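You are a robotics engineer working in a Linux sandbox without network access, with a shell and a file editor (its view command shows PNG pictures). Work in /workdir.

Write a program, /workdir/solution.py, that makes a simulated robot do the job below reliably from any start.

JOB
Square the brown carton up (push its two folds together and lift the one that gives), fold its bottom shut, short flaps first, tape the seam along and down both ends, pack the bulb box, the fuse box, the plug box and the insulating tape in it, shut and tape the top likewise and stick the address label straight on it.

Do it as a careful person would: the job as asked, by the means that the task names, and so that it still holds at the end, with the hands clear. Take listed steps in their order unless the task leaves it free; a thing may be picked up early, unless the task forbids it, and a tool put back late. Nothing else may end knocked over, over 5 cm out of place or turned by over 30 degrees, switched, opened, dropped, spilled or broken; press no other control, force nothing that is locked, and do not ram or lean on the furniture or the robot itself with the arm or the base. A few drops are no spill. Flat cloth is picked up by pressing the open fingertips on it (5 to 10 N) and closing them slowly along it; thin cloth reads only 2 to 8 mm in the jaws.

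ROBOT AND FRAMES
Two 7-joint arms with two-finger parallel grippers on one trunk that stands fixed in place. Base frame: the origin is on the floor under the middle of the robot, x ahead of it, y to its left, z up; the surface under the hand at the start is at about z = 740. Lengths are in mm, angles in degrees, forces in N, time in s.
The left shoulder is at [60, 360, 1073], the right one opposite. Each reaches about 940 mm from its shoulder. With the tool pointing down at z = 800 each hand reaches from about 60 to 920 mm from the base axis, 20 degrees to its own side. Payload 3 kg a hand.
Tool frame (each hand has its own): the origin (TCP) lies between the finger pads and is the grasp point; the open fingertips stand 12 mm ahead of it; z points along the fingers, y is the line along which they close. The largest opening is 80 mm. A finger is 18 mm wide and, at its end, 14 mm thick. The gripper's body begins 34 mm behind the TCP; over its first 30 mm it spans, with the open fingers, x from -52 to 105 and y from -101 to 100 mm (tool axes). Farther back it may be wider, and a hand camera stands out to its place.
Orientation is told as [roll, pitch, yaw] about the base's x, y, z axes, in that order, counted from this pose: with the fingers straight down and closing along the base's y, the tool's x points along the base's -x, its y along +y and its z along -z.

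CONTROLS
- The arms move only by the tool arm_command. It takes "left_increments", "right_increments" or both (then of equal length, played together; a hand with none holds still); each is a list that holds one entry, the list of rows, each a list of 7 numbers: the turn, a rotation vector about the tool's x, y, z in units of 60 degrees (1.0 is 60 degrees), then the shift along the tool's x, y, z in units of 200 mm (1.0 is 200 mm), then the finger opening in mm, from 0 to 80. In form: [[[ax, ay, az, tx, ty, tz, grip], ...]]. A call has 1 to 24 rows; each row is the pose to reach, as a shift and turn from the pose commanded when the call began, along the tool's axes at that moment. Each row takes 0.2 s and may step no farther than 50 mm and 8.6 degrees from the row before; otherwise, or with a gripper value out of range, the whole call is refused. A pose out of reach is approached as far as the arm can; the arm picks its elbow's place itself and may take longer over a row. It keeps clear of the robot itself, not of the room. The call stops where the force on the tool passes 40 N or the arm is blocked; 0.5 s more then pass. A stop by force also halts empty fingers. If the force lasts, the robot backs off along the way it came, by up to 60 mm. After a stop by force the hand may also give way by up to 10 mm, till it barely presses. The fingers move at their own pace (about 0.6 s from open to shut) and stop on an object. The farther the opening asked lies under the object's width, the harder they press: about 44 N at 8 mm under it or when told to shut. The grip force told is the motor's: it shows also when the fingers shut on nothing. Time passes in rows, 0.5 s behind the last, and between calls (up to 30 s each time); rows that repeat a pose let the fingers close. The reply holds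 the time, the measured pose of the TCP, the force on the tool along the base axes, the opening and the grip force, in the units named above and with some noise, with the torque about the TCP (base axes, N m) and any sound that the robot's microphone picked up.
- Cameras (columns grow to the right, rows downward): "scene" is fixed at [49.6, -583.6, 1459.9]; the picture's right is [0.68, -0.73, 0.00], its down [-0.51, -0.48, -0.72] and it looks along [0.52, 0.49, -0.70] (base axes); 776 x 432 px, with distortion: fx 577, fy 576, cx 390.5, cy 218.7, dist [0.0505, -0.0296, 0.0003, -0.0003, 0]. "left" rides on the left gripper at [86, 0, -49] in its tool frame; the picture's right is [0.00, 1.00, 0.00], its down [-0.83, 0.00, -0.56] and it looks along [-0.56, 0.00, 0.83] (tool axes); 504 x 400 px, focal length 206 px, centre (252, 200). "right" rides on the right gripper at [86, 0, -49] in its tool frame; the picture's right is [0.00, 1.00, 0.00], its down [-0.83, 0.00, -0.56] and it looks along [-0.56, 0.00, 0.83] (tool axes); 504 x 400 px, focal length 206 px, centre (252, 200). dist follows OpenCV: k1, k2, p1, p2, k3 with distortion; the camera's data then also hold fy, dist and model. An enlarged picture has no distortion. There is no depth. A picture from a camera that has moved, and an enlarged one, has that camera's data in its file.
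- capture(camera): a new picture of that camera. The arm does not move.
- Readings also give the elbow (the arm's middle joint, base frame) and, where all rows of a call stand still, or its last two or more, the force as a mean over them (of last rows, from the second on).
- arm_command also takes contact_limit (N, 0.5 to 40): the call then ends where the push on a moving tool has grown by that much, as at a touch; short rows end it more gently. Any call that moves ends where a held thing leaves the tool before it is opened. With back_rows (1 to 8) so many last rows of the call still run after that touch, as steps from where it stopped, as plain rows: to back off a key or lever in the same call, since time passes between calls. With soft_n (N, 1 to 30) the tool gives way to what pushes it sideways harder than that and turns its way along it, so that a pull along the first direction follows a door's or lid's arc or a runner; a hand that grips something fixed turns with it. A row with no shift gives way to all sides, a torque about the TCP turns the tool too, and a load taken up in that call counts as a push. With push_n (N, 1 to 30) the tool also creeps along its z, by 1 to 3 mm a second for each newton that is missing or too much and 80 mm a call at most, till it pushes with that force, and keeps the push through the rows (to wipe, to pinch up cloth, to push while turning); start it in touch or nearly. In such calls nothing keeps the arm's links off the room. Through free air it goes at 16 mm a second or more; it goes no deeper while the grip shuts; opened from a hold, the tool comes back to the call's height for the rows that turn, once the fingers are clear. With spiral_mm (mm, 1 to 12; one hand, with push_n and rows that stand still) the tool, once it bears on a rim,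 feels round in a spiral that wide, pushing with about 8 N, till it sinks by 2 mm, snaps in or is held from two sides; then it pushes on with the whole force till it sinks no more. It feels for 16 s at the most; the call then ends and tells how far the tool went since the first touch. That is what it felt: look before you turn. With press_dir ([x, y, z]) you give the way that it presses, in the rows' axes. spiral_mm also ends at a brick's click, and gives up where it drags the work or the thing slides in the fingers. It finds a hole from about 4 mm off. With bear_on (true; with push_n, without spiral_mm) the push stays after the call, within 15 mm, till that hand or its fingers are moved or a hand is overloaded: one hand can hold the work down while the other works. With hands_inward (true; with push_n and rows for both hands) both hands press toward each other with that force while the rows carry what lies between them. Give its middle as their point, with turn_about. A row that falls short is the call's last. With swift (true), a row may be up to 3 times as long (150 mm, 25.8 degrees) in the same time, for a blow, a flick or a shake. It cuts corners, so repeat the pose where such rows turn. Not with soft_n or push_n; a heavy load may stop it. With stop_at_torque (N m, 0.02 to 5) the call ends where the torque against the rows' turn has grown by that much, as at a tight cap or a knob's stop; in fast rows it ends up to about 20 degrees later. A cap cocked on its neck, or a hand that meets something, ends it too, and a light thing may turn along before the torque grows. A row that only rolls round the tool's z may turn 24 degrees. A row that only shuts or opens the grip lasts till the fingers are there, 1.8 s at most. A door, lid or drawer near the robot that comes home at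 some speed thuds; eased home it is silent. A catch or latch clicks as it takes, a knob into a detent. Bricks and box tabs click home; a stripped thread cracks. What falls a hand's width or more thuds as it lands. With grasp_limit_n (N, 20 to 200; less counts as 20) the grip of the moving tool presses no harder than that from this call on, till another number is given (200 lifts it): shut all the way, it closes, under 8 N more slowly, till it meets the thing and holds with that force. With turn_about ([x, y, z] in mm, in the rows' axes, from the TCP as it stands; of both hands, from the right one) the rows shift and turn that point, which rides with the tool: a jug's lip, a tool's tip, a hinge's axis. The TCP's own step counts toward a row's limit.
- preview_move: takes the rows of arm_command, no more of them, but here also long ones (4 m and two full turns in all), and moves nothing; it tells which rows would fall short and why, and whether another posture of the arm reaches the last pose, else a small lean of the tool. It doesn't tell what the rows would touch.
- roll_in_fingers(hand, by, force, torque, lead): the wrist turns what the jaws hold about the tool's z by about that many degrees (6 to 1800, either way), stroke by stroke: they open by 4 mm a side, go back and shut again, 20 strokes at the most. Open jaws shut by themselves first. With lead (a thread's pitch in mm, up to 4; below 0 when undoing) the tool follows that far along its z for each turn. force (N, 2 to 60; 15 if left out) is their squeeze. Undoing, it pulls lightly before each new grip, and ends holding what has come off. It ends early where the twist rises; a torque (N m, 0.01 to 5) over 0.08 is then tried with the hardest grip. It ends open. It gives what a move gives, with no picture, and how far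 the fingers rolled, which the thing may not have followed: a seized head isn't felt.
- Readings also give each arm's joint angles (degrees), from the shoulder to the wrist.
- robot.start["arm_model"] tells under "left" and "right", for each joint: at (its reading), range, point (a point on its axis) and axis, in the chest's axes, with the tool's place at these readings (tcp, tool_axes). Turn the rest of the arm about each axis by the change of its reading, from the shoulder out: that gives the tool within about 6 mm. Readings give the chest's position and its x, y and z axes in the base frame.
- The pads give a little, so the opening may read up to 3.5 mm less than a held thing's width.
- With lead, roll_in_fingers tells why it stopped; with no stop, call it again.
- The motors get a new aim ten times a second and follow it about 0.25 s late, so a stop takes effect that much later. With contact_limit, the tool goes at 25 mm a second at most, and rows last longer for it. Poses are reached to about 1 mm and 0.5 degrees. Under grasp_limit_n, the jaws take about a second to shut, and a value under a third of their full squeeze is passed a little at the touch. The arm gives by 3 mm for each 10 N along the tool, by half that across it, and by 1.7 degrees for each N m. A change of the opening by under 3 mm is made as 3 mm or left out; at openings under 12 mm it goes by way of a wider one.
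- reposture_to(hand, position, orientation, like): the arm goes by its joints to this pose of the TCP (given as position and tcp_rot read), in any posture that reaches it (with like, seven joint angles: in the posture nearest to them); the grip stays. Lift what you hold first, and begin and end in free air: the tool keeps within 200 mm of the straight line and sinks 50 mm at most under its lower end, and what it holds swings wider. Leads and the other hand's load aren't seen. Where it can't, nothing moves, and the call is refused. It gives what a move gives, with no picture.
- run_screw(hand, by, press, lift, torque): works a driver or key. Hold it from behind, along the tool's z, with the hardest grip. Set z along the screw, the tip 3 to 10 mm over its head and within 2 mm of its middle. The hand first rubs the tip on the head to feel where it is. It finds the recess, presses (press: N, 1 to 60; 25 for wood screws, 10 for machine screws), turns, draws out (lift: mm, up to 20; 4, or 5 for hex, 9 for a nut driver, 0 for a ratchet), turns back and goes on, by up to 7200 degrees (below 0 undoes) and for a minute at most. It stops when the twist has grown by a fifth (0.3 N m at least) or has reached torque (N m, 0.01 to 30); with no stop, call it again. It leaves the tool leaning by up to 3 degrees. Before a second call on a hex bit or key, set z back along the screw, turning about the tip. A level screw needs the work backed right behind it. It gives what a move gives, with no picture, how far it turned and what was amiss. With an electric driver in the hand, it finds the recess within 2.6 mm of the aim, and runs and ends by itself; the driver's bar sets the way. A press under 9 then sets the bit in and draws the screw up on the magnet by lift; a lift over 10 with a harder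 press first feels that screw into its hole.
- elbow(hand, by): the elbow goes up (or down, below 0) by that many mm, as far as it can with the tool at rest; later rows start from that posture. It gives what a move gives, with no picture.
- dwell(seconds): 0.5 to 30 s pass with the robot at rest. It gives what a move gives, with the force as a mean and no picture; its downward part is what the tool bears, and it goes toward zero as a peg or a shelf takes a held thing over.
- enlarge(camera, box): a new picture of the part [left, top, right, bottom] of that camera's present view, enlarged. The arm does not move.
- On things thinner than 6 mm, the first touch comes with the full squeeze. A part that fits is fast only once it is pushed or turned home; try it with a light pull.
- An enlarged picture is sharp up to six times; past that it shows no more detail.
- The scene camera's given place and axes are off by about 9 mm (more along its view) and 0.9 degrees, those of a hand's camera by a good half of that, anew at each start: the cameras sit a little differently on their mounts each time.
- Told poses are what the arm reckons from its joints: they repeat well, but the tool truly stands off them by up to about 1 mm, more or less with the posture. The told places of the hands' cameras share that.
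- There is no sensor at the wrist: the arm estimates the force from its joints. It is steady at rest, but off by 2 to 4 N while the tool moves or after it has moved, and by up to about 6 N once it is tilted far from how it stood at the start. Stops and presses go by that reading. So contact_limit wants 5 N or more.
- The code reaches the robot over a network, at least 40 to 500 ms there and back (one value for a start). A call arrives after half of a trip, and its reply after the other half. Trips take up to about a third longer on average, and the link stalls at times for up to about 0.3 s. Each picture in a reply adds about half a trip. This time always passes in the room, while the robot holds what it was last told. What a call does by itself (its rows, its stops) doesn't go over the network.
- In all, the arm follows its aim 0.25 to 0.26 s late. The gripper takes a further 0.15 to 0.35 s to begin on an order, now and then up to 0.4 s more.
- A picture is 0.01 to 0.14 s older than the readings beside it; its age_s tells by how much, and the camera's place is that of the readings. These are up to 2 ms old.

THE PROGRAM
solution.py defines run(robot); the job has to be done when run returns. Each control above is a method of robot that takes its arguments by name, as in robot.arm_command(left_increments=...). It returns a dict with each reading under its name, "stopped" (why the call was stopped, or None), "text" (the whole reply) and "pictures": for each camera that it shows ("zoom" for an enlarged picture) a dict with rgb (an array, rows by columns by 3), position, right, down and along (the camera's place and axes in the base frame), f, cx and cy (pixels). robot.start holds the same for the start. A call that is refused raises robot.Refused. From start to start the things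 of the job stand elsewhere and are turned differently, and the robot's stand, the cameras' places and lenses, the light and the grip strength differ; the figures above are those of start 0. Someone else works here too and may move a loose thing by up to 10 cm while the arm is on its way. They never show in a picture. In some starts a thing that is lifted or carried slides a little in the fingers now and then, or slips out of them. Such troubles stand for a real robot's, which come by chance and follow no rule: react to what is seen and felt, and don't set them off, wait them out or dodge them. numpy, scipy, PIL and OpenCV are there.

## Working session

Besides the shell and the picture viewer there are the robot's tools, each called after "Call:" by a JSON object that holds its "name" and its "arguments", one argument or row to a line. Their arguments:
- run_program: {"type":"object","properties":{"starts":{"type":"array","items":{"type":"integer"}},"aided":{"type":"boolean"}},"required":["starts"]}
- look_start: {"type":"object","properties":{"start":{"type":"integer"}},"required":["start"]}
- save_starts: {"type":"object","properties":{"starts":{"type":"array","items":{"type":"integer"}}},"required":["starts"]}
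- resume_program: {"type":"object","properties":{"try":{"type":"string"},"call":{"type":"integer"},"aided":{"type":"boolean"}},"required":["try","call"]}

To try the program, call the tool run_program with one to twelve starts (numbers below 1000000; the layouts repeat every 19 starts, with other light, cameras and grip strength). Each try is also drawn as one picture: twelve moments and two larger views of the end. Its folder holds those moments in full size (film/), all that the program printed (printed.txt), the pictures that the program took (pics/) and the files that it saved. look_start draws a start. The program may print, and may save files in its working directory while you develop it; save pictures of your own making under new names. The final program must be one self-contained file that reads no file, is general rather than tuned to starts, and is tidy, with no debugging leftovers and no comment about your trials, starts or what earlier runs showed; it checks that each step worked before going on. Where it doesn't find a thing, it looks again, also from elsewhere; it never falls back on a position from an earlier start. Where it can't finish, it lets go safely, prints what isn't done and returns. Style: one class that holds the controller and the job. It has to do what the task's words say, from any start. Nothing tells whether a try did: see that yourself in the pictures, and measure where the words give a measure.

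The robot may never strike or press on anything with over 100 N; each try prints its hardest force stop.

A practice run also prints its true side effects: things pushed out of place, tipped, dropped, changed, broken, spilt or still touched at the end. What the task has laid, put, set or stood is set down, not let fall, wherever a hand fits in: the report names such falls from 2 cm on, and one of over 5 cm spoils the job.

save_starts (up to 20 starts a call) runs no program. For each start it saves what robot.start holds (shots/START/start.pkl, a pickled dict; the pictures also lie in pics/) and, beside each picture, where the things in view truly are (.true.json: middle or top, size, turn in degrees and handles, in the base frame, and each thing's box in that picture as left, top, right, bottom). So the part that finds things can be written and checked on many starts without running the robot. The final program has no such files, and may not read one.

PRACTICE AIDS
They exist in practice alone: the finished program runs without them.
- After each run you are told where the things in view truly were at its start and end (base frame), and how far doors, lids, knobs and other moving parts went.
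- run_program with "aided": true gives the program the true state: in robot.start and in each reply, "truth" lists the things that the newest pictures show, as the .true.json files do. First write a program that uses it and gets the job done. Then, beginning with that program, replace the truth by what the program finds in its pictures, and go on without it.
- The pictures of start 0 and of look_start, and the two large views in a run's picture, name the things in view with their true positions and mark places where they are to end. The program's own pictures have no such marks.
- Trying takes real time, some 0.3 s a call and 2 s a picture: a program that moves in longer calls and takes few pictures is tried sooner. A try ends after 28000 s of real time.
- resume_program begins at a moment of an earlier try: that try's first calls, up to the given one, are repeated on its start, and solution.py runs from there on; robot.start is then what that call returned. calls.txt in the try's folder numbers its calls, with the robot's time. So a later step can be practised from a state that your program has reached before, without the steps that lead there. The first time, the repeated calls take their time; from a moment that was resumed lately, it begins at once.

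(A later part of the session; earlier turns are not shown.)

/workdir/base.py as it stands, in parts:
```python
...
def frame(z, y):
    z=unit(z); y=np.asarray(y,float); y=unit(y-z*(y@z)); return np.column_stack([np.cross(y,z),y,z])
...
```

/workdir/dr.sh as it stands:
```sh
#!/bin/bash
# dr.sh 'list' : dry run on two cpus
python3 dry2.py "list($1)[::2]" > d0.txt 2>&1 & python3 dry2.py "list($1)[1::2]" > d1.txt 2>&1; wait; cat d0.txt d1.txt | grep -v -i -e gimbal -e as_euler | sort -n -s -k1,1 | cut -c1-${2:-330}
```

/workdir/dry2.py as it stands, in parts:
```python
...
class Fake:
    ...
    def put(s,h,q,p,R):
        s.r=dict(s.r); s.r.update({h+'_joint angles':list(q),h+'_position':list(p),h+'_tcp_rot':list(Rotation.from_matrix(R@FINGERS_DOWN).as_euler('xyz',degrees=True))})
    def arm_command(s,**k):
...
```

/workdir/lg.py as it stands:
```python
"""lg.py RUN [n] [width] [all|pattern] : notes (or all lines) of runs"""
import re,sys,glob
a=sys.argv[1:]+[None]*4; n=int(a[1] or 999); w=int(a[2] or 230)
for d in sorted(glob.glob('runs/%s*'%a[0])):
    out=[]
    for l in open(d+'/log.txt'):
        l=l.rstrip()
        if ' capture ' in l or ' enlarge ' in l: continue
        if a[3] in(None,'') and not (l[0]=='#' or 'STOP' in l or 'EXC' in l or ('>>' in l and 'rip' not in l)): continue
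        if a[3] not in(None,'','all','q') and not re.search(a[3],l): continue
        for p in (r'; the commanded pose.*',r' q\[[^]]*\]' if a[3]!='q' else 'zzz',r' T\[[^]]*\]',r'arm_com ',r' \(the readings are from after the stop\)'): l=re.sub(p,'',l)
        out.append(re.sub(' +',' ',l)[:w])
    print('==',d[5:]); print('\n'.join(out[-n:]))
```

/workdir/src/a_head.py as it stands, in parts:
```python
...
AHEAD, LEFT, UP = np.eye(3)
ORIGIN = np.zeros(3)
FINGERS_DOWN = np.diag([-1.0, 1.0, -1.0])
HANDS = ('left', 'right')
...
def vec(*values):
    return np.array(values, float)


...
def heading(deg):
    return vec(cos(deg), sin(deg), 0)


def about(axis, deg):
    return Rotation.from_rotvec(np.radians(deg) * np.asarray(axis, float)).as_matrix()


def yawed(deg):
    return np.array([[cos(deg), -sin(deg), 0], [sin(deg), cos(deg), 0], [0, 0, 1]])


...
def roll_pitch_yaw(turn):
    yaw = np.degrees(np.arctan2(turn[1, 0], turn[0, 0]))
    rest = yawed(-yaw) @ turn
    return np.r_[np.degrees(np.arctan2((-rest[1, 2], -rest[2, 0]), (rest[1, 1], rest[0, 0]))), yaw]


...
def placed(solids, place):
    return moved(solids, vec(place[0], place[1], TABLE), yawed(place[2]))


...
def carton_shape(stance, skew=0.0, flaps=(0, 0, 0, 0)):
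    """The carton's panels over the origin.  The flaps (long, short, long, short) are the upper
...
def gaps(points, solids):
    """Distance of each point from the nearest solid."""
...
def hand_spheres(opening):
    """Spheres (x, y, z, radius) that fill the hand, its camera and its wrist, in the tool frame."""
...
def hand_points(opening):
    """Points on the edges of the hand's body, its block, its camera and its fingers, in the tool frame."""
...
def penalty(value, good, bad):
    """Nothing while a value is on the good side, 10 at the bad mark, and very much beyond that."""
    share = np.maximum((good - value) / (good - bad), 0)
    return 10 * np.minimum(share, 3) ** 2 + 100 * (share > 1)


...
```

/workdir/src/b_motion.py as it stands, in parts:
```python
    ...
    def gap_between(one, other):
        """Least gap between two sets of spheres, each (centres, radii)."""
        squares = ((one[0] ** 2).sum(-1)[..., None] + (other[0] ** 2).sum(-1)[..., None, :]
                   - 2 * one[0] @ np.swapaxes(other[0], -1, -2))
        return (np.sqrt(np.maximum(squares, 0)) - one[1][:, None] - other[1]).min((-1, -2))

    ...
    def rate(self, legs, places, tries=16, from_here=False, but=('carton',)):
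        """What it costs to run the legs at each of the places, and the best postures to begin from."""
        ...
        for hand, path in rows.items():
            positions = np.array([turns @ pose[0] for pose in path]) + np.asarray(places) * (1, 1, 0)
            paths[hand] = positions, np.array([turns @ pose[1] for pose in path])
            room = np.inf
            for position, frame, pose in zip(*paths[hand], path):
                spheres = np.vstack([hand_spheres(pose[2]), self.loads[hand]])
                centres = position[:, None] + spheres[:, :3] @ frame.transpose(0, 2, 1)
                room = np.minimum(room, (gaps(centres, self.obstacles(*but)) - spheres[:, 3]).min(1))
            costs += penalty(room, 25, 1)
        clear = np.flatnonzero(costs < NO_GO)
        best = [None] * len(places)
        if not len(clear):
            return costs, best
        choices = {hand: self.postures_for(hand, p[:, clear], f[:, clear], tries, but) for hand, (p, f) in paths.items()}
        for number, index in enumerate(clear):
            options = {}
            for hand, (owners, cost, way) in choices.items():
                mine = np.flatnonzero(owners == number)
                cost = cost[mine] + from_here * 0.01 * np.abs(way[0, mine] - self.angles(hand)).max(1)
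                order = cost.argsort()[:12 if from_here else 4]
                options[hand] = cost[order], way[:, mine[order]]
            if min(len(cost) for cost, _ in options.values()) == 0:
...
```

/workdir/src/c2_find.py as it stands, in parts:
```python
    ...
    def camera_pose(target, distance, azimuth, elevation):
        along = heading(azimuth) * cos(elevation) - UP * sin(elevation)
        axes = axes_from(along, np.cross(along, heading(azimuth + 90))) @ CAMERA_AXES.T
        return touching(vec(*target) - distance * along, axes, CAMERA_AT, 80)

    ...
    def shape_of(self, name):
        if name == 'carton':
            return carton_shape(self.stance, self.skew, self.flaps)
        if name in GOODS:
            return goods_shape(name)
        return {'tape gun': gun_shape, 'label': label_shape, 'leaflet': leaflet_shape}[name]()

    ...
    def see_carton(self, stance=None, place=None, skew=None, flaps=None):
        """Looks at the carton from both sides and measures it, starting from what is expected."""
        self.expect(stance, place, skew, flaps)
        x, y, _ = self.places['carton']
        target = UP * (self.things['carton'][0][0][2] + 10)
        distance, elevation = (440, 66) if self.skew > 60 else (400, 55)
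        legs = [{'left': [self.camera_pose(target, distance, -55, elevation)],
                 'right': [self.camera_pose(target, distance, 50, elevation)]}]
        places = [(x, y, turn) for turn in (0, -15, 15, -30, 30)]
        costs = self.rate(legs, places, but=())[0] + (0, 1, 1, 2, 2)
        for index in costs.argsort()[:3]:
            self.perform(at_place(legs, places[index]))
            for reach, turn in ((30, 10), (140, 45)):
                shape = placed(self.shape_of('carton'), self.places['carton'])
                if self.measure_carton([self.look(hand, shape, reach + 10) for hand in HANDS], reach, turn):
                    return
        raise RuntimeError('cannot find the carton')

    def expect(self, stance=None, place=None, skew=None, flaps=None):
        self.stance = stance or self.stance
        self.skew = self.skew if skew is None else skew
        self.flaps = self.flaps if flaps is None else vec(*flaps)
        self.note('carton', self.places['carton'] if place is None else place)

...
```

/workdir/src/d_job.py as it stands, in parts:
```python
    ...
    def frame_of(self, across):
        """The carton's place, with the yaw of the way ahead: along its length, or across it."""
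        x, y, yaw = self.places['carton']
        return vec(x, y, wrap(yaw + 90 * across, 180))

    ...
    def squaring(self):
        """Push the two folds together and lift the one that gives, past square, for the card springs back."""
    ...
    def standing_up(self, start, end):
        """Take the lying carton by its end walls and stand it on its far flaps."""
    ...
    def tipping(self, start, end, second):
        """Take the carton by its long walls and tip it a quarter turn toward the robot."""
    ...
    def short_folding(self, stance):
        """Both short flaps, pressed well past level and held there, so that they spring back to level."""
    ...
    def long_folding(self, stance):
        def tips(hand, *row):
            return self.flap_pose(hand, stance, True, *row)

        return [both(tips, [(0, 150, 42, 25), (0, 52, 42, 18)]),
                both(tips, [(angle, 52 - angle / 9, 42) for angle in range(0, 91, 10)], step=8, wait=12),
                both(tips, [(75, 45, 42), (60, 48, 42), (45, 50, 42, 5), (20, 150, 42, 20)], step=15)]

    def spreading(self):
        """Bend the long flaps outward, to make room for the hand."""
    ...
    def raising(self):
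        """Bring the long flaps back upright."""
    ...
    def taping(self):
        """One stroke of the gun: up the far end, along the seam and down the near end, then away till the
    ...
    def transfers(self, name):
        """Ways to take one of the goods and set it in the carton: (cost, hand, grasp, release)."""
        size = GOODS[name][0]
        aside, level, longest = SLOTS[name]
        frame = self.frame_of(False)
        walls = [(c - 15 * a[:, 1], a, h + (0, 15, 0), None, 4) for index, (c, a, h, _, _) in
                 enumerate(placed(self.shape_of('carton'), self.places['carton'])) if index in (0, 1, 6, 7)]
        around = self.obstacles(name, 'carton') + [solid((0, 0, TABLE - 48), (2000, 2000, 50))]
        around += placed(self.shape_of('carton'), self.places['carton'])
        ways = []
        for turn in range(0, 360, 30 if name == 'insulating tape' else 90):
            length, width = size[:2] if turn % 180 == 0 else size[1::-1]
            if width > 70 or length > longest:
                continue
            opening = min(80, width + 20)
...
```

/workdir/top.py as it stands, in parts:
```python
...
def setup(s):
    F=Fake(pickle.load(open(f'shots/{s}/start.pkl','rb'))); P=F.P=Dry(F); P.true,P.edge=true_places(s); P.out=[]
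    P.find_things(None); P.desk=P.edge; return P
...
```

Call:
{"name": "run_program", "arguments": {
  "starts": [5],
  "aided": true
}}

```text
start 5: the program ran to its end; ended at 201 s after 109 calls; force stops 0; side effects: none; picture: runs/061_start5/film.png
truly, at the start (base frame, mm): bulb box middle [429.0, 35.0, 760.0], turned -114.0 degrees; brown carton inside top [422.0, -187.0, 818.0], turned -70.0 degrees; fuse box middle [455.0, 156.0, 752.0], turned -109.0 degrees; plug box middle [531.0, 182.0, 760.0], turned 94.0 degrees; insulating tape middle [567.0, 45.0, 749.0], turned -177.0 degrees; address label middle [676.0, 57.0, 815.0], turned -92.0 degrees; label feeder middle [702.0, 56.0, 777.0], turned -92.0 degrees; box file middle [913.0, 115.0, 890.0], turned -88.0 degrees; brown carton back top flap middle [599.0, -282.0, 751.0], turned to 0.0 degrees (shut 90.0, open 0.0); brown carton back wall middle [515.0, -313.0, 751.0], turned to 178.0 degrees (shut 90.0, open 0.0); brown carton right wall middle [528.0, -346.0, 744.0], turned to 2.0 degrees (shut 90.0, open 0.0); red tape gun middle [569.0, -509.0, 769.0], turned -3.0 degrees; brown carton back bottom flap middle [432.0, -343.0, 751.0], turned to 0.0 degrees (shut 90.0, open 0.0); brown carton right bottom flap middle [448.0, -375.0, 744.0], turned to -0.0 degrees (shut 90.0, open 0.0); brown carton front top flap middle [547.0, -141.0, 742.0], turned to 0.0 degrees (shut 90.0, open 0.0); carton leaflet middle [870.0, -244.0, 873.0], turned -87.0 degrees
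truly, at the end (base frame, mm): brown carton middle [379.0, -245.0, 866.0], turned -70.0 degrees; bulb box middle [429.0, 35.0, 760.0], turned -114.0 degrees; brown carton inside top [451.0, -219.0, 911.0], turned -70.0 degrees; fuse box middle [455.0, 156.0, 752.0], turned -109.0 degrees; plug box middle [531.0, 182.0, 760.0], turned 94.0 degrees; insulating tape middle [567.0, 45.0, 749.0], turned -177.0 degrees; address label middle [676.0, 57.0, 815.0], turned -92.0 degrees; brown carton right bottom flap middle [490.0, -328.0, 951.0], turned to -0.0 degrees (shut 90.0, open 0.0); brown carton front bottom flap middle [379.0, -245.0, 955.0], turned to 0.0 degrees (shut 90.0, open 0.0); brown carton right wall middle [490.0, -328.0, 866.0], turned to 86.6 degrees (shut 90.0, open 0.0); brown carton back bottom flap middle [526.0, -201.0, 955.0], turned to 0.0 degrees (shut 90.0, open 0.0); brown carton right top flap middle [490.0, -328.0, 782.0], turned to -0.0 degrees (shut 90.0, open 0.0)
truly, parts that move: brown carton back top flap turns from 90 (shut) to 0 (open) degrees: 0 at the start, 0 to 0 on the way, -0 at the end; brown carton back wall turns from 90 (shut) to 0 (open) degrees: 178 at the start, 46.2 to 178 on the way, 93.4 at the end; brown carton right wall turns from 90 (shut) to 0 (open) degrees: 2 at the start, 2 to 133.8 on the way, 86.6 at the end; brown carton back bottom flap turns from 90 (shut) to 0 (open) degrees: 0 at the start, 0 to 0 on the way, 0 at the end; brown carton right bottom flap turns from 90 (shut) to 0 (open) degrees: -0 at the start, -0 to -0 on the way, -0 at the end; brown carton front top flap turns from 90 (shut) to 0 (open) degrees: 0 at the start, 0 to 1.5 on the way, 1.5 at the end; brown carton front bottom flap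 turns from 90 (shut) to 0 (open) degrees: 0 at the start, 0 to 0 on the way, 0 at the end; brown carton left wall turns from 90 (shut) to 0 (open) degrees: 2 at the start, 2 to 133.8 on the way, 86.6 at the end
```

```bash
cd /workdir; python3 lg.py 061
```

```text
== 061_start5
# PHASE 0 finding the things
# survey layout 5 desk 348.0
# PHASE 1 squaring the carton
# station [488.8 -242.3 20.3] cost 11
# peek W2/178/2 F-/-/-/0 z742.0 tilt0
# peek W3/178/3 F0/-/-/0 z742.0 tilt0
# peek W14/166/14 F-/-0/-/0 z750.0 tilt1
# peek W134/46/134 F-/-0/0/0 z821.0 tilt47
# peek W89/91/89 F-/-0/-/0 z778.0 tilt19
# peek W86/94/86 F-/-0/-/0 z742.0 tilt0
# peek W86/94/86 F-/-0/-/0 z742.0 tilt0
# peek W86/94/86 F-/-0/0/0 z742.0 tilt0
# carton lying True [516.1 -317.5 -69.7] moved [3.1 -9.5 0 ] err [0 0 0] skew 4.7 [-1 3 -2 1] q0.77 W86/94/86 F-/-0/0/0 z742.0 tilt0
# PHASE 2 standing it up
# station [453 -225.1 20 ] cost 10
# carton inverted True [452.1 -222.6 -70.2] moved [-0.9 2.4 -0.2] err [-0.4 0.4 -0.2] skew 3.3 [-0 1 -0 -0] q0.83 W87/93/87 F0/-0/0/0 z866.0 tilt90
# PHASE 3 folding the bottom
```

Call:
{"name": "run_program", "arguments": {
  "starts": [1,2,8],
  "aided": true
}}

```text
start 1: the program ran to its end; ended at 117 s after 87 calls; force stops 0; side effects: none; picture: runs/062_start1/film.png
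truly, at the start (base frame, mm): brown carton middle [483.0, -180.0, 742.0], turned -90.0 degrees; bulb box middle [356.0, -7.0, 760.0], turned -16.0 degrees; brown carton inside top [438.0, -180.0, 818.0], turned -90.0 degrees; fuse box middle [368.0, 104.0, 752.0], turned -15.0 degrees; plug box middle [505.0, 132.0, 760.0], turned 32.0 degrees; insulating tape middle [505.0, -36.0, 749.0], turned -77.0 degrees; address label middle [608.0, 75.0, 815.0], turned -90.0 degrees; label feeder middle [634.0, 75.0, 777.0], turned -90.0 degrees; brown carton back wall middle [483.0, -330.0, 751.0], turned to 178.0 degrees (shut 90.0, open 0.0); brown carton back bottom flap middle [394.0, -330.0, 751.0], turned to 0.0 degrees (shut 90.0, open 0.0); brown carton left wall middle [483.0, -145.0, 748.0], turned to 2.0 degrees (shut 90.0, open 0.0); brown carton right wall middle [483.0, -365.0, 744.0], turned to 2.0 degrees (shut 90.0, open 0.0); brown carton front bottom flap middle [394.0, -180.0, 742.0], turned to 0.0 degrees (shut 90.0, open 0.0); brown carton back top flap middle [572.0, -330.0, 751.0], turned to 0.0 degrees (shut 90.0, open 0.0); brown carton left bottom flap middle [398.0, -145.0, 748.0], turned to 0.0 degrees (shut 90.0, open 0.0); brown carton right bottom flap middle [398.0, -365.0, 744.0], turned to -0.0 degrees (shut 90.0, open 0.0)
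truly, at the end (base frame, mm): brown carton middle [439.0, -204.0, 742.0], turned -89.0 degrees; bulb box middle [356.0, -7.0, 760.0], turned -16.0 degrees; brown carton inside top [394.0, -205.0, 818.0], turned -89.0 degrees; fuse box middle [368.0, 104.0, 752.0], turned -15.0 degrees; plug box middle [505.0, 132.0, 760.0], turned 32.0 degrees; insulating tape middle [505.0, -36.0, 749.0], turned -77.0 degrees; address label middle [608.0, 75.0, 815.0], turned -90.0 degrees; brown carton right bottom flap middle [356.0, -390.0, 744.0], turned to -0.0 degrees (shut 90.0, open 0.0); brown carton back bottom flap middle [352.0, -355.0, 751.0], turned to 0.0 degrees (shut 90.0, open 0.0); brown carton left wall middle [438.0, -169.0, 748.0], turned to 2.0 degrees (shut 90.0, open 0.0); brown carton left bottom flap middle [353.0, -170.0, 748.0], turned to 0.0 degrees (shut 90.0, open 0.0); brown carton right wall middle [441.0, -390.0, 744.0], turned to 2.0 degrees (shut 90.0, open 0.0); brown carton back wall middle [441.0, -354.0, 751.0], turned to 178.0 degrees (shut 90.0, open 0.0); brown carton front bottom flap middle [350.0, -205.0, 742.0], turned to 0.0 degrees (shut 90.0, open 0.0); brown carton left top flap middle [523.0, -168.0, 748.0], turned to 0.0 degrees (shut 90.0, open 0.0); brown carton front top flap middle [528.0, -203.0, 742.0], turned to 0.0 degrees (shut 90.0, open 0.0)
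truly, parts that move: brown carton back wall turns from 90 (shut) to 0 (open) degrees: 178 at the start, 178 to 178 on the way, 178 at the end; brown carton back bottom flap turns from 90 (shut) to 0 (open) degrees: 0 at the start, 0 to 0 on the way, 0 at the end; brown carton left wall turns from 90 (shut) to 0 (open) degrees: 2 at the start, 2 to 2 on the way, 2 at the end; brown carton right wall turns from 90 (shut) to 0 (open) degrees: 2 at the start, 2 to 2 on the way, 2 at the end; brown carton front bottom flap turns from 90 (shut) to 0 (open) degrees: 0 at the start, 0 to 0 on the way, 0 at the end; brown carton back top flap turns from 90 (shut) to 0 (open) degrees: 0 at the start, 0 to 0 on the way, 0 at the end; brown carton left bottom flap turns from 90 (shut) to 0 (open) degrees: 0 at the start, 0 to 0 on the way, 0 at the end; brown carton right bottom flap turns from 90 (shut) to 0 (open) degrees: -0 at the start, -0 to -0 on the way, -0 at the end
Stopped: no free way for the arms. Not done: squaring the carton, standing it up, folding the bottom.

start 2: the program ran to its end; ended at 187 s after 113 calls; force stops 0; side effects: none; picture: runs/062_start2/film.png
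truly, at the start (base frame, mm): brown carton middle [506.0, -113.0, 742.0], turned -53.0 degrees; bulb box middle [366.0, 139.0, 760.0], turned -1.0 degrees; brown carton inside top [471.0, -140.0, 818.0], turned -53.0 degrees; fuse box middle [394.0, 218.0, 752.0], turned 35.0 degrees; plug box middle [495.0, 236.0, 760.0], turned 6.0 degrees; insulating tape middle [486.0, 127.0, 749.0], turned -88.0 degrees; address label middle [608.0, 143.0, 815.0], turned -88.0 degrees; brown carton back bottom flap middle [526.0, -286.0, 751.0], turned to 0.0 degrees (shut 90.0, open 0.0); brown carton back wall middle [597.0, -232.0, 751.0], turned to 178.0 degrees (shut 90.0, open 0.0); brown carton right bottom flap middle [551.0, -311.0, 744.0], turned to -0.0 degrees (shut 90.0, open 0.0); brown carton front bottom flap middle [435.0, -167.0, 742.0], turned to 0.0 degrees (shut 90.0, open 0.0); brown carton left bottom flap middle [417.0, -136.0, 748.0], turned to 0.0 degrees (shut 90.0, open 0.0); brown carton back top flap middle [668.0, -178.0, 751.0], turned to 0.0 degrees (shut 90.0, open 0.0); red tape gun middle [494.0, -457.0, 769.0], turned 16.0 degrees; brown carton left wall middle [485.0, -85.0, 748.0], turned to 2.0 degrees (shut 90.0, open 0.0); brown carton front top flap middle [577.0, -59.0, 742.0], turned to 0.0 degrees (shut 90.0, open 0.0)
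truly, at the end (base frame, mm): brown carton middle [332.0, -209.0, 866.0], turned -70.0 degrees; bulb box middle [366.0, 139.0, 760.0], turned -1.0 degrees; brown carton inside top [404.0, -183.0, 911.0], turned -70.0 degrees; fuse box middle [394.0, 218.0, 752.0], turned 35.0 degrees; plug box middle [495.0, 236.0, 760.0], turned 6.0 degrees; insulating tape middle [486.0, 127.0, 749.0], turned -88.0 degrees; address label middle [608.0, 143.0, 815.0], turned -88.0 degrees; brown carton right bottom flap middle [443.0, -290.0, 951.0], turned to -0.0 degrees (shut 90.0, open 0.0); brown carton front bottom flap middle [332.0, -209.0, 955.0], turned to 0.0 degrees (shut 90.0, open 0.0); brown carton right wall middle [443.0, -290.0, 866.0], turned to 87.9 degrees (shut 90.0, open 0.0); red tape gun middle [494.0, -458.0, 769.0], turned 16.0 degrees
truly, parts that move: brown carton back bottom flap turns from 90 (shut) to 0 (open) degrees: 0 at the start, 0 to 0.1 on the way, 0.1 at the end; brown carton back wall turns from 90 (shut) to 0 (open) degrees: 178 at the start, 45.9 to 178 on the way, 92.1 at the end; brown carton right bottom flap turns from 90 (shut) to 0 (open) degrees: -0 at the start, -0 to -0 on the way, -0 at the end; brown carton front bottom flap turns from 90 (shut) to 0 (open) degrees: 0 at the start, 0 to 0 on the way, 0 at the end; brown carton left bottom flap turns from 90 (shut) to 0 (open) degrees: 0 at the start, 0 to 0 on the way, 0 at the end; brown carton back top flap turns from 90 (shut) to 0 (open) degrees: 0 at the start, 0 to 0.1 on the way, 0.1 at the end; brown carton left wall turns from 90 (shut) to 0 (open) degrees: 2 at the start, 2 to 134.1 on the way, 87.9 at the end; brown carton front top flap turns from 90 (shut) to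 0 (open) degrees: 0 at the start, 0 to 1.6 on the way, 1.6 at the end

start 8: the program ran to its end; ended at 125 s after 87 calls; force stops 0; side effects: none; picture: runs/062_start8/film.png
truly, at the start (base frame, mm): brown carton middle [521.0, -150.0, 742.0], turned -77.0 degrees; bulb box middle [446.0, 64.0, 760.0], turned -59.0 degrees; brown carton inside top [478.0, -160.0, 818.0], turned -77.0 degrees; fuse box middle [413.0, 178.0, 752.0], turned -68.0 degrees; plug box middle [539.0, 159.0, 760.0], turned 160.0 degrees; insulating tape middle [549.0, 32.0, 749.0], turned -160.0 degrees; address label middle [661.0, 60.0, 815.0], turned -80.0 degrees; brown carton back top flap middle [642.0, -275.0, 751.0], turned to 0.0 degrees (shut 90.0, open 0.0); brown carton back wall middle [556.0, -296.0, 751.0], turned to 178.0 degrees (shut 90.0, open 0.0); brown carton right top flap middle [646.0, -310.0, 744.0], turned to -0.0 degrees (shut 90.0, open 0.0); brown carton right wall middle [564.0, -330.0, 744.0], turned to 2.0 degrees (shut 90.0, open 0.0); brown carton front top flap middle [607.0, -129.0, 742.0], turned to 0.0 degrees (shut 90.0, open 0.0); brown carton left top flap middle [596.0, -96.0, 748.0], turned to 0.0 degrees (shut 90.0, open 0.0); brown carton back bottom flap middle [469.0, -316.0, 751.0], turned to 0.0 degrees (shut 90.0, open 0.0); brown carton left wall middle [513.0, -116.0, 748.0], turned to 2.0 degrees (shut 90.0, open 0.0); brown carton right bottom flap middle [481.0, -350.0, 744.0], turned to -0.0 degrees (shut 90.0, open 0.0)
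truly, at the end (base frame, mm): brown carton middle [463.0, -153.0, 742.0], turned -90.0 degrees; bulb box middle [446.0, 64.0, 760.0], turned -59.0 degrees; brown carton inside top [418.0, -153.0, 818.0], turned -90.0 degrees; fuse box middle [413.0, 178.0, 752.0], turned -68.0 degrees; plug box middle [539.0, 159.0, 760.0], turned 160.0 degrees; insulating tape middle [549.0, 32.0, 749.0], turned -160.0 degrees; address label middle [661.0, 60.0, 815.0], turned -80.0 degrees; brown carton left wall middle [462.0, -118.0, 748.0], turned to 2.0 degrees (shut 90.0, open 0.0); brown carton left bottom flap middle [378.0, -118.0, 748.0], turned to 0.0 degrees (shut 90.0, open 0.0); brown carton back bottom flap middle [375.0, -303.0, 751.0], turned to 0.0 degrees (shut 90.0, open 0.0); brown carton front bottom flap middle [374.0, -153.0, 742.0], turned to 0.0 degrees (shut 90.0, open 0.0); brown carton left top flap middle [547.0, -117.0, 748.0], turned to 0.0 degrees (shut 90.0, open 0.0); brown carton right wall middle [464.0, -338.0, 744.0], turned to 2.0 degrees (shut 90.0, open 0.0); brown carton front top flap middle [551.0, -153.0, 742.0], turned to 0.0 degrees (shut 90.0, open 0.0); brown carton back wall middle [463.0, -303.0, 751.0], turned to 178.0 degrees (shut 90.0, open 0.0); red tape gun middle [547.0, -526.0, 769.0], turned 16.0 degrees
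truly, parts that move: brown carton back top flap turns from 90 (shut) to 0 (open) degrees: 0 at the start, 0 to 0 on the way, 0 at the end; brown carton back wall turns from 90 (shut) to 0 (open) degrees: 178 at the start, 178 to 178 on the way, 178 at the end; brown carton right top flap turns from 90 (shut) to 0 (open) degrees: -0 at the start, -0 to -0 on the way, -0 at the end; brown carton right wall turns from 90 (shut) to 0 (open) degrees: 2 at the start, 2 to 2 on the way, 2 at the end; brown carton front top flap turns from 90 (shut) to 0 (open) degrees: 0 at the start, 0 to 0 on the way, 0 at the end; brown carton left top flap turns from 90 (shut) to 0 (open) degrees: 0 at the start, 0 to 0 on the way, 0 at the end; brown carton back bottom flap turns from 90 (shut) to 0 (open) degrees: 0 at the start, 0 to 0 on the way, 0 at the end; brown carton left wall turns from 90 (shut) to 0 (open) degrees: 2 at the start, 2 to 2 on the way, 2 at the end
Stopped: no free way for the arms. Not done: squaring the carton, standing it up, folding the bottom.
```

```bash
cd /workdir; python3 lg.py 062
```

```text
== 062_start1
# PHASE 0 finding the things
# survey layout 1 desk 300.0
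# PHASE 1 squaring the carton
# station [435 -279.3 0 ] cost 14
71 reposture_to EXC it found no way there; nothing moved
75 reposture_to EXC it found no way there; nothing moved
81 reposture_to EXC it found no way there; nothing moved
87 reposture_to EXC it found no way there; nothing moved
# FAIL RuntimeError('no free way for the arms') square_up:1111/see_carton:940/perform:388/stage:364
== 062_start2
# PHASE 0 finding the things
# survey layout 2 desk 300.0
# PHASE 1 squaring the carton
# station [551.9 -172.1 37.3] cost 9
# peek W2/178/2 F0/-0/0/0 z742.0 tilt0
# peek W3/177/3 F-/-0/0/0 z742.0 tilt0
# peek W16/164/16 F0/-0/0/0 z748.0 tilt0
# peek W134/46/134 F-/-0/0/0 z820.0 tilt46
# peek W90/90/90 F-/-0/0/0 z778.0 tilt19
# peek W87/93/87 F-/-0/0/0 z742.0 tilt0
# peek W87/93/87 F-/-0/0/0 z742.0 tilt0
# peek W87/93/87 F-/-0/0/0 z742.0 tilt0
# carton lying True [602.2 -238.5 -52.3] moved [7.9 -10.7 0.4] err [0.2 -0.5 -0.3] skew 2.6 [-1 3 -1 1] q0.81 W87/93/87 F-/-/0/0 z742.0 tilt0
# PHASE 2 standing it up
# station [405 -186.4 20 ] cost 9
# carton inverted True [405.2 -185.5 -69.9] moved [0.2 0.9 0.1] err [0.7 -0.5 0.1] skew 1.9 [-0 0 -0 -1] q0.83 W88/92/88 F0/-0/0/0 z866.0 tilt90
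# PHASE 3 folding the bottom
== 062_start8
# PHASE 0 finding the things
# survey layout 8 desk 351.0
# PHASE 1 squaring the carton
# station [456 -227.4 0 ] cost 15
71 reposture_to EXC it found no way there; nothing moved
75 reposture_to EXC it found no way there; nothing moved
81 reposture_to EXC it found no way there; nothing moved
87 reposture_to EXC it found no way there; nothing moved
# FAIL RuntimeError('no free way for the arms') square_up:1111/see_carton:940/perform:388/stage:364
```

```bash
cd /workdir; python3 lg.py 062_start1 34 200 q | cut -c1-200; sed -n '/^def main/,$p' runs/014_start15/solution.py | head -5; grep -n "def main" -A32 runs/014_start15/solution.py | head -60;  tail -32 runs/014_start15/solution.py
```

```text
== 062_start1
57 repostu t69 |r [425 -513 1032] [0 10 0] F[-3 0 -1] w79.9 g0 q[-11 -19 -10 143 -7 65 -16]
58 repostu t70 |r [330 -560 1130] [0 0 0] F[-1 0 0] w79.9 g0 q[-17 -42 -16 147 -11 75 -26]
59 t71 |l [423 -131 897] [0 19 0] F[3 2 0] w79.9 g0 q[39 30 12 102 10 61 45]
# survey layout 1 desk 300.0
# PHASE 1 squaring the carton
# station [435 -279.3 0 ] cost 14
61 repostu t79 |l [454 -118 888] [-4 9 -45] F[2 1 1] w79.9 g0 q[32 31 20 103 -6 56 8]
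62 repostu t80 |l [483 -116 891] [0 4 -90] F[2 1 -1] w79.9 g0 q[26 32 25 104 -20 51 -28]
63 repostu t82 |r [439 -497 1022] [-2 3 44] F[-2 0 1] w79.9 g0 q[-7 -22 -12 149 -10 52 -56]
64 repostu t84 |r [482 -394 894] [0 4 90] F[1 -1 1] w79.9 g0 q[5 -2 -9 152 -9 30 -87]
65 t87 |l [483 -116 776] [0 4 -90] F[1 1 0] w12.3 g0 q[30 44 20 102 -26 41 -24] |r [483 -394 780] [0 4 90] F[-3 0 0] w11.8 g0 q[4 19 -8 150 -7 12 -87]
66 t89 |l [483 -116 762] [0 4 -90] F[0 6 9] w12.5 g0 q[30 46 20 102 -27 40 -24] |r [483 -394 766] [0 4 90] F[-5 -2 12] w11.5 g0 q[3 22 -7 149 -7 10 -87]
67 t90 |l [438 -140 762] [0 4 -90] F[5 3 9] w11.8 g0 q[34 45 20 104 -27 39 -19] |r [438 -418 766] [0 4 90] F[4 2 9] w11.1 g0 q[1 18 -10 157 -9 4 -89]
68 t92 |l [435 -140 776] [0 4 -90] F[1 2 1] w12.3 g0 q[33 43 21 105 -26 40 -19] |r [435 -418 780] [0 4 90] F[0 1 -2] w11.8 g0 q[2 15 -11 158 -10 7 -89]
69 t93 |l [435 -140 890] [0 4 -90] F[2 0 -1] w12.3 g0 q[30 30 26 107 -20 50 -23] |r [434 -418 895] [0 4 90] F[-1 0 -3] w11.8 g0 q[2 -9 -11 160 -12 29 -89]
70 repostu t95 |l [399 -182 1094] [0 10 -70] F[2 1 -2] w12.3 g0 q[48 23 13 83 -6 85 -8]
71 reposture_to EXC it found no way there; nothing moved
72 repostu t96 |r [414 -504 1013] [-2 2 45] F[-1 -1 -2] w11.8 g0 q[-8 -26 -14 154 -11 51 -58]
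73 repostu t98 |r [330 -560 1130] [0 0 0] F[0 -1 -2] w11.8 g0 q[-18 -43 -15 147 -11 75 -26]
74 repostu t99 |l [400 -182 1094] [0 10 -70] F[3 1 -1] w12.3 g0 q[48 23 13 83 -6 85 -8]
75 reposture_to EXC it found no way there; nothing moved
76 repostu t102 |l [557 247 1255] [0 -10 -31] F[-1 0 0] w12.3 g0 q[14 -15 -1 110 2 75 -19]
77 repostu t104 |l [329 560 1130] [0 0 0] F[2 0 0] w12.3 g0 q[-17 -43 -16 147 -11 75 -26]
78 repostu t105 |r [312 -373 1039] [15 12 32] F[-2 -2 0] w11.8 g0 q[10 -42 -16 158 -4 81 -29]
79 repostu t106 |r [350 -338 1095] [0 10 35] F[0 0 -1] w11.8 g0 q[13 -43 -5 152 -8 80 -23]
80 repostu t108 |l [565 317 1297] [21 -8 -29] F[0 2 -2] w12.3 g0 q[14 -17 -2 109 -19 75 -13]
81 reposture_to EXC it found no way there; nothing moved
82 repostu t111 |r [344 -525 1128] [-4 4 6] F[0 1 -2] w11.8 g0 q[-9 -43 -15 147 -16 77 -21]
83 repostu t112 |r [330 -560 1130] [0 0 0] F[0 3 0] w11.8 g0 q[-17 -42 -16 147 -11 75 -26]
84 repostu t113 |l [524 13 1155] [13 10 -62] F[0 2 0] w12.3 g0 q[28 6 15 98 -17 82 -17]
85 repostu t115 |l [400 -181 1095] [0 10 -70] F[1 0 -1] w12.3 g0 q[48 23 14 83 -7 85 -8]
86 repostu t117 |r [317 -445 1070] [10 12 0] F[-1 -1 -1] w11.8 g0 q[-7 -42 -13 154 -2 82 -14]
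87 reposture_to EXC it found no way there; nothing moved
# FAIL RuntimeError('no free way for the arms') square_up:1111/see_carton:940/perform:388/stage:364
def zoom_at(s,h,target,half):
    if h=='scene': pic=s.robot.start['pictures'].get('scene') or s.cap('scene')
    else:
        p,R=s.pose(h); pic=dict(position=p+R@V(86,0,-49),right=R@V(0,1,0),down=R@V(-.8269,0,-.5623),along=R@V(-.5623,0,.8269),f=206.2,cx=252,cy=200)
    u=project(pic,target); r=half*pic['f']/((target-pic['position'])@pic['along'])
    W,H=pic['cx']*2,pic['cy']*2; k=W/H; r=min(r,H/2-3)
    u=np.clip(u,[r*k+1,r+1],[W-r*k-8,H-r-6])
    return s.zoom(h,[u[0]-r*k,u[1]-r,u[0]+r*k,u[1]+r])
def press_pose(C,ex,sg,half,beta,tilt,grip=60):
    n=-sg*ex; b=np.radians(beta)
    z=n*np.sin(b)-UP*np.cos(b); x=-n*np.cos(b)-UP*np.sin(b)
    R=rot(-ex,tilt)@frame_zx(z,x)
    return C+sg*ex*half-R@V(-9,0,12),R,grip
def run(robot):
    L=Logged(robot); s=Base(L)
    a=np.radians(-83); ex=V(np.cos(a),np.sin(a),0); ey=np.cross(UP,ex)
    C=V(442,-303,825)+ex*14
    def both(C,half,tilt,beta=45): return dict(left=press_pose(C,ex,-1,half,beta,tilt),right=press_pose(C,ex,1,half,beta,tilt))
    def seq(rows,**k):
        P=[both(*r) for r in rows]; return s.go(left=[p['left'] for p in P],right=[p['right'] for p in P],**k)
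    seq([(C+UP*170,140,-35)])
    seq([(C,130,-35)],step=25); peek(s)
    for h in (116,112,109,106):
        seq([(C,h,-35)],step=3,hold=3)
    peek(s)
    E=V(470,-270,740)
    seq([(C+UP*30,106,-35)],step=10); peek(s)
    seq([((C+E)/2*V(1,1,0)+UP*910,106,10)],step=20,turn=5); peek(s)
    seq([(E+UP*150-ey*10,106,55)],step=20,turn=5); peek(s)
    seq([(E+UP*124-ey*10,106,55)],step=5,hold=3); peek(s)
    seq([(E+UP*124-ey*10,135,55)],step=5,hold=3); peek(s)
    seq([(E+UP*300,160,0)]); peek(s)
```

```bash
cd /workdir; python3 - <<'EOF'
p='/workdir/src/b_motion.py'; s=open(p).read()
s=s.replace("""            costs += penalty(room, 25, 1)
        clear =""","""            costs += penalty(room, 25, 1)
        if len(rows) == 2:
            spheres = hand_spheres(80)
            left, right = (np.array([p + spheres[:, :3] @ a.T for p, a, _ in rows[hand]]) for hand in HANDS)
            self.handgap = self.gap_between((left, spheres[:, 3]), (right, spheres[:, 3])).min()
        clear =""")
open(p,'w').write(s)
p='/workdir/src/c2_find.py'; s=open(p).read()
s=s.replace("distance, elevation = (440, 66) if self.skew > 60 else (400, 55)","distance, elevation = (440, 62) if self.skew > 60 else (400, 55)")
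s=s.replace("distance, -55, elevation","distance, -62, elevation").replace("distance, 50, elevation","distance, 58, elevation")
open(p,'w').write(s)
EOF
cat > t9.py <<'EOF'
from top import *
P=setup(15); pl=[(450,-250,10)]
for n,l in dict(sq=P.squaring(),st=P.standing_up(ORIGIN,ORIGIN),t0=P.tipping(ORIGIN,ORIGIN,0),t1=P.tipping(ORIGIN,ORIGIN,1),sf=P.short_folding('inverted'),lf=P.long_folding('inverted'),sp=P.spreading(),ra=P.raising(),tp=P.taping(),
   see=[{'left': [P.camera_pose(ORIGIN+750*UP, 440, -62, 62)],'right': [P.camera_pose(ORIGIN+750*UP, 440, 58, 62)]}],old=[{'left': [P.camera_pose(ORIGIN+750*UP, 440, -55, 66)],'right': [P.camera_pose(ORIGIN+750*UP, 440, 50, 66)]}]).items():
    c=P.rate(l,pl)[0]; print(n,c,round(P.handgap))
P.places['carton']=vec(511,-307,20); P.expect('upright',None,0,(-51,0,-51,0))
name='plug box'; frame=P.frame_of(False)
walls = [(c - 15 * a[:, 1], a, h + (0, 15, 0), None, 4) for index, (c, a, h, _, _) in enumerate(placed(P.shape_of('carton'), P.places['carton'])) if index in (0, 1, 6, 7)]
sh=placed(P.shape_of('carton'), P.places['carton'])
for pitch in (5,10,15,20,25,30):
  for k in (-1,1):
    o=[]
    for off in (-14,-7,0,7,14):
        yaw=frame[2]-90*k; pl=frame+45*heading(frame[2]+90); p=vec(pl[0],pl[1],743.5+36)-off*heading(yaw); R=yawed(yaw)@FINGERS_DOWN@about(LEFT,pitch)
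        pts=p+hand_points(80)@R.T+UP*vec(0,25,50,80)[:,None,None]
        o.append([round(gaps(pts,w).min()) for w in (walls,[sh[i] for i in (3,4,9,10)])])
    print(pitch,k,o)
EOF
python3 t9.py; cat pk.py
```

```text
sq [117.] 126
st [267.] 61
t0 [11.] 44
t1 [300.] 37
sf [1.] 23
lf [1.] 40
sp [1.] 43
ra [1.] 93
tp [300.] 49
see [1.] 70
old [114.] -10
5 -1 [[-15, 6], [-16, 6], [-15, 6], [-14, 6], [-15, 6]]
5 1 [[-14, 6], [-15, 6], [-15, 6], [-17, 6], [-13, 6]]
10 -1 [[-15, 6], [-17, 6], [-14, 6], [-16, 6], [-16, 6]]
10 1 [[-15, 6], [-14, 6], [-15, 6], [-14, 6], [-15, 6]]
15 -1 [[-16, 6], [-15, 6], [-14, 6], [-15, 6], [-14, 6]]
15 1 [[-15, 6], [-14, 6], [-16, 6], [-13, 6], [-16, 6]]
20 -1 [[-17, 6], [-16, 6], [-17, 6], [-13, 6], [-16, 6]]
20 1 [[-12, 6], [-16, 6], [-15, 6], [-14, 6], [-16, 6]]
25 -1 [[-16, 6], [-17, 6], [-17, 6], [-16, 6], [-16, 6]]
25 1 [[-1, 6], [-6, 6], [-10, 6], [-14, 6], [-15, 6]]
30 -1 [[-15, 6], [-16, 6], [-15, 6], [-17, 6], [-15, 6]]
30 1 [[9, 6], [5, 6], [0, 6], [-4, 6], [-9, 6]]
def hook_pose(C,ex,sg,half,phi,r,b,gap=0):
    n=-sg*ex; p=np.radians(phi); bb=np.radians(b)
    d=n*np.sin(p)+UP*np.cos(p); o=-n*np.cos(p)+UP*np.sin(p)
    z=n*np.sin(bb)-UP*np.cos(bb); y=n*np.cos(bb)+UP*np.sin(bb); k=1 if sg>0 else -1
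    return C+sg*ex*half+d*r-o*(1.75+gap)-z*12-y*40,frame(z,y*k),80
def pitched(yaw,p): return rpy(0,0,yaw)@rot([0,1,0],p)
def pack(s,L,name,yaw,off,p,w,Cc,a,c,zb):
    """yaw: tool yaw at the grasp; off: TCP from the item's centre along tool x; c: item centre left of the carton's middle; zb: level of its bottom"""
    t=L.truth[name]; h=t['size'][2]; X=-D(yaw); R=pitched(yaw,p); up=h-4
    P=V(*t['centre'][:2],740+up)+X*off
    must(s.go(right=(V(500,-100,990),rpy(0,0,10))))
    must(s.go(right=[(V(*P[:2],980),R,min(80,w+25)),(P+UP*40,R)])); must(s.go(step=10,right=(P,R))); must(s.go(hold=5,right=(P,R,0),kw=dict(grasp_limit_n=20)))
    must(s.go(step=30,right=(V(*P[:2],990),R)))
    must(s.go(right=(V(500,-100,990),pitched(10,p))))
    R=pitched(a-90,p); Q=Cc+D(a+90)*(c+off); Q[2]=zb+up
    must(s.go(right=(V(*Q[:2],990),R)))
    must(s.go(step=10,right=(Q+UP*2,R),hold=2,kw=dict(contact_limit=8))); peek(s,'scene',name)
    must(s.go(hold=3,right=(Q+UP*2,R,min(80,w+14)))); must(s.go(step=20,right=(V(*Q[:2],990),R))); peek(s)
    L.note(L.truth[name]['centre'],L.truth[name]['yaw'],L.truth[name]['tilt'])
```

```bash
cd /workdir; python3 - <<'EOF'
p='/workdir/src/b_motion.py'; s=open(p).read()
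s=s.replace("            self.handgap = self.gap_between((left, spheres[:, 3]), (right, spheres[:, 3])).min()","            costs += penalty(self.gap_between((left, spheres[:, 3]), (right, spheres[:, 3])).min(), 20, 0)")
open(p,'w').write(s)
p='/workdir/src/d_job.py'; s=open(p).read()
s=s.replace("""enumerate(placed(self.shape_of('carton'), self.places['carton'])) if index in (0, 1, 6, 7)]""","""enumerate(placed(carton_shape('upright', 0, (-75, 0, -75, 0)), frame)) if index in (0, 1, 6, 7)]""")
open(p,'w').write(s)
p='/workdir/dry2.py'; s=open(p).read()
s=s.replace("list(Rotation.from_matrix(R@FINGERS_DOWN).as_euler('xyz',degrees=True))","list(roll_pitch_yaw(R@FINGERS_DOWN))")
open(p,'w').write(s)
EOF
timeout 570 ./dr.sh 'range(19)' 400 | sed 's/|fint |squc.*|stau//'
```

```text
0  [ 422 -285 20]c9 |folb [ 509 -237 20]c8 |tapb |turo [ 497 -261 30]c11 [ 567 -261 0]c12 |pacp bulb:r1 plug:r4 fuse:r7 insu:- FAIL cannot take the insulating tape @pack calls 260 t570 cpu32 []
1  [ 422 -279 10]c8 |folb [ 524 -231 20]c8 |tapb |turo [ 482 -231 30]c10 [ 582 -255 0]c11 |pacp bulb:r1 plug:r3 fuse:r6 insu:- FAIL cannot take the insulating tape @pack calls 266 t578 cpu30 []
2  [ 422 -210 20]c10 |folb [ 524 -210 20]c8 |tapb |turo [ 542 -258 0]c11 [ 597 -162 0]c11 |pacp bulb:r2 plug:l8 fuse:r7 insu:- FAIL cannot take the insulating tape @pack calls 263 t574 cpu31 []
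3  [ 472 -229 10]c9 |folb [ 514 -229 20]c8 |tapb |turo [ 487 -253 30]c10 [ 602 -205 0]c10 |pacp bulb:r1 plug:r3 fuse:r7 insu:- FAIL cannot take the insulating tape @pack calls 262 t572 cpu35 []
4  [ 457 -227 10]c11 |folb [ 514 -227 20]c8 |tapb |turo [ 487 -251 30]c10 [ 602 -251 0]c10 |pacp bulb:r2 plug:r3 fuse:r7 insu:- FAIL cannot take the insulating tape @pack calls 265 t578 cpu34 []
5  [ 457 -225 20]c11 |folb [ 514 -249 20]c8 |tapb |turo [ 487 -249 30]c11 [ 587 -201 0]c10 |pacp bulb:r2 plug:r3 fuse:r7 insu:- FAIL cannot take the insulating tape @pack calls 250 t552 cpu25 []
6  [ 402 -282 10]c9 |folb [ 504 -234 20]c10 |tapb |turo [ 492 -258 30]c11 [ 427 -210 30]c15 |pacp bulb:r2 plug:r3 fuse:r8 insu:- FAIL cannot take the insulating tape @pack calls 271 t588 cpu29 []
7  [ 357 -133 10]c13 |folb [ 444 -157 30]c21 |tapb !perform/tape17 |turo [ 444 -157 30]c16 [ 442 -133 30]c15 |pacp bulb:r2 plug:- FAIL cannot take the plug box @pack calls 246 t535 cpu17 []
8  [ 472 -276 10]c10 |folb [ 514 -252 20]c8 |tapb |turo [ 487 -252 30]c10 [ 587 -228 0]c10 |pacp bulb:r1 plug:l302 FAIL cannot take the plug box @pack calls 218 t489 cpu26 []
9  [ 387 -249 20]c8 |folb [ 504 -177 30]c10 |tapb |turo [ 492 -225 30]c11 [ 487 -177 30]c16 |pacp bulb:r2 plug:- FAIL cannot take the plug box @pack calls 240 t526 cpu31 []
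10  [ 522 -183 10]c13 |folb [ 549 -183 20]c8 |tapb |turo [ 552 -183 0]c9 [ 592 -231 0]c9 |pacp bulb:r2 plug:r3 fuse:r7 insu:- FAIL cannot take the insulating tape @pack calls 258 t567 cpu39 []
11  [ 422 -323 10]c11 |folb [ 524 -251 20]c9 |tapb |turo [ 497 -251 30]c11 [ 582 -251 0]c11 |pacp bulb:r2 plug:- FAIL cannot take the plug box @pack calls 231 t509 cpu28 []
12  [ 387 -320 20]c8 |folb [ 519 -248 20]c9 |tapb |turo [ 492 -248 30]c11 [ 472 -224 30]c13 |pacp bulb:r2 plug:r2 fuse:r7 insu:- FAIL cannot take the insulating tape @pack calls 269 t586 cpu31 []
13  [ 542 -160 10]c23 |folb [ 599 -184 10]c11 |tapb |turo [ 587 -184 0]c9 [ 597 -208 0]c12 |pacp bulb:r5 plug:- FAIL cannot take the plug box @pack calls 229 t509 cpu26 []
14  [ 387 -201 20]c9 |folb [ 519 -201 20]c9 |tapb |turo [ 522 -249 0]c13 [547 -81 0]c19 |pacp bulb:r2 plug:l7 fuse:r7 insu:- FAIL cannot take the insulating tape @pack calls 298 t635 cpu132 []
15  [ 387 -325 20]c7 |folb [ 519 -229 20]c9 |tapb |turo [ 492 -253 30]c10 [ 472 -229 30]c14 |pacp bulb:r2 plug:r5 fuse:r7 insu:- FAIL cannot take the insulating tape @pack calls 267 t581 cpu35 []
16  [ 422 -279 10]c8 |folb [ 524 -231 20]c8 |tapb |turo [ 482 -231 30]c10 [ 582 -231 0]c10 |pacp bulb:r2 plug:- FAIL cannot take the plug box @pack calls 234 t515 cpu30 []
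17  [ 387 -325 20]c9 |folb [ 519 -229 20]c9 |tapb |turo [ 492 -253 30]c10 [ 457 -229 30]c14 |pacp bulb:r2 plug:- FAIL cannot take the plug box @pack calls 237 t521 cpu23 []
18  [ 387 -203 20]c10 |folb [ 519 -227 20]c9 |tapb |turo [ 492 -251 30]c10 [ 472 -155 30]c15 |pacp bulb:r2 plug:l4 fuse:r7 insu:- FAIL cannot take the insulating tape @pack calls 267 t581 cpu25 []
```

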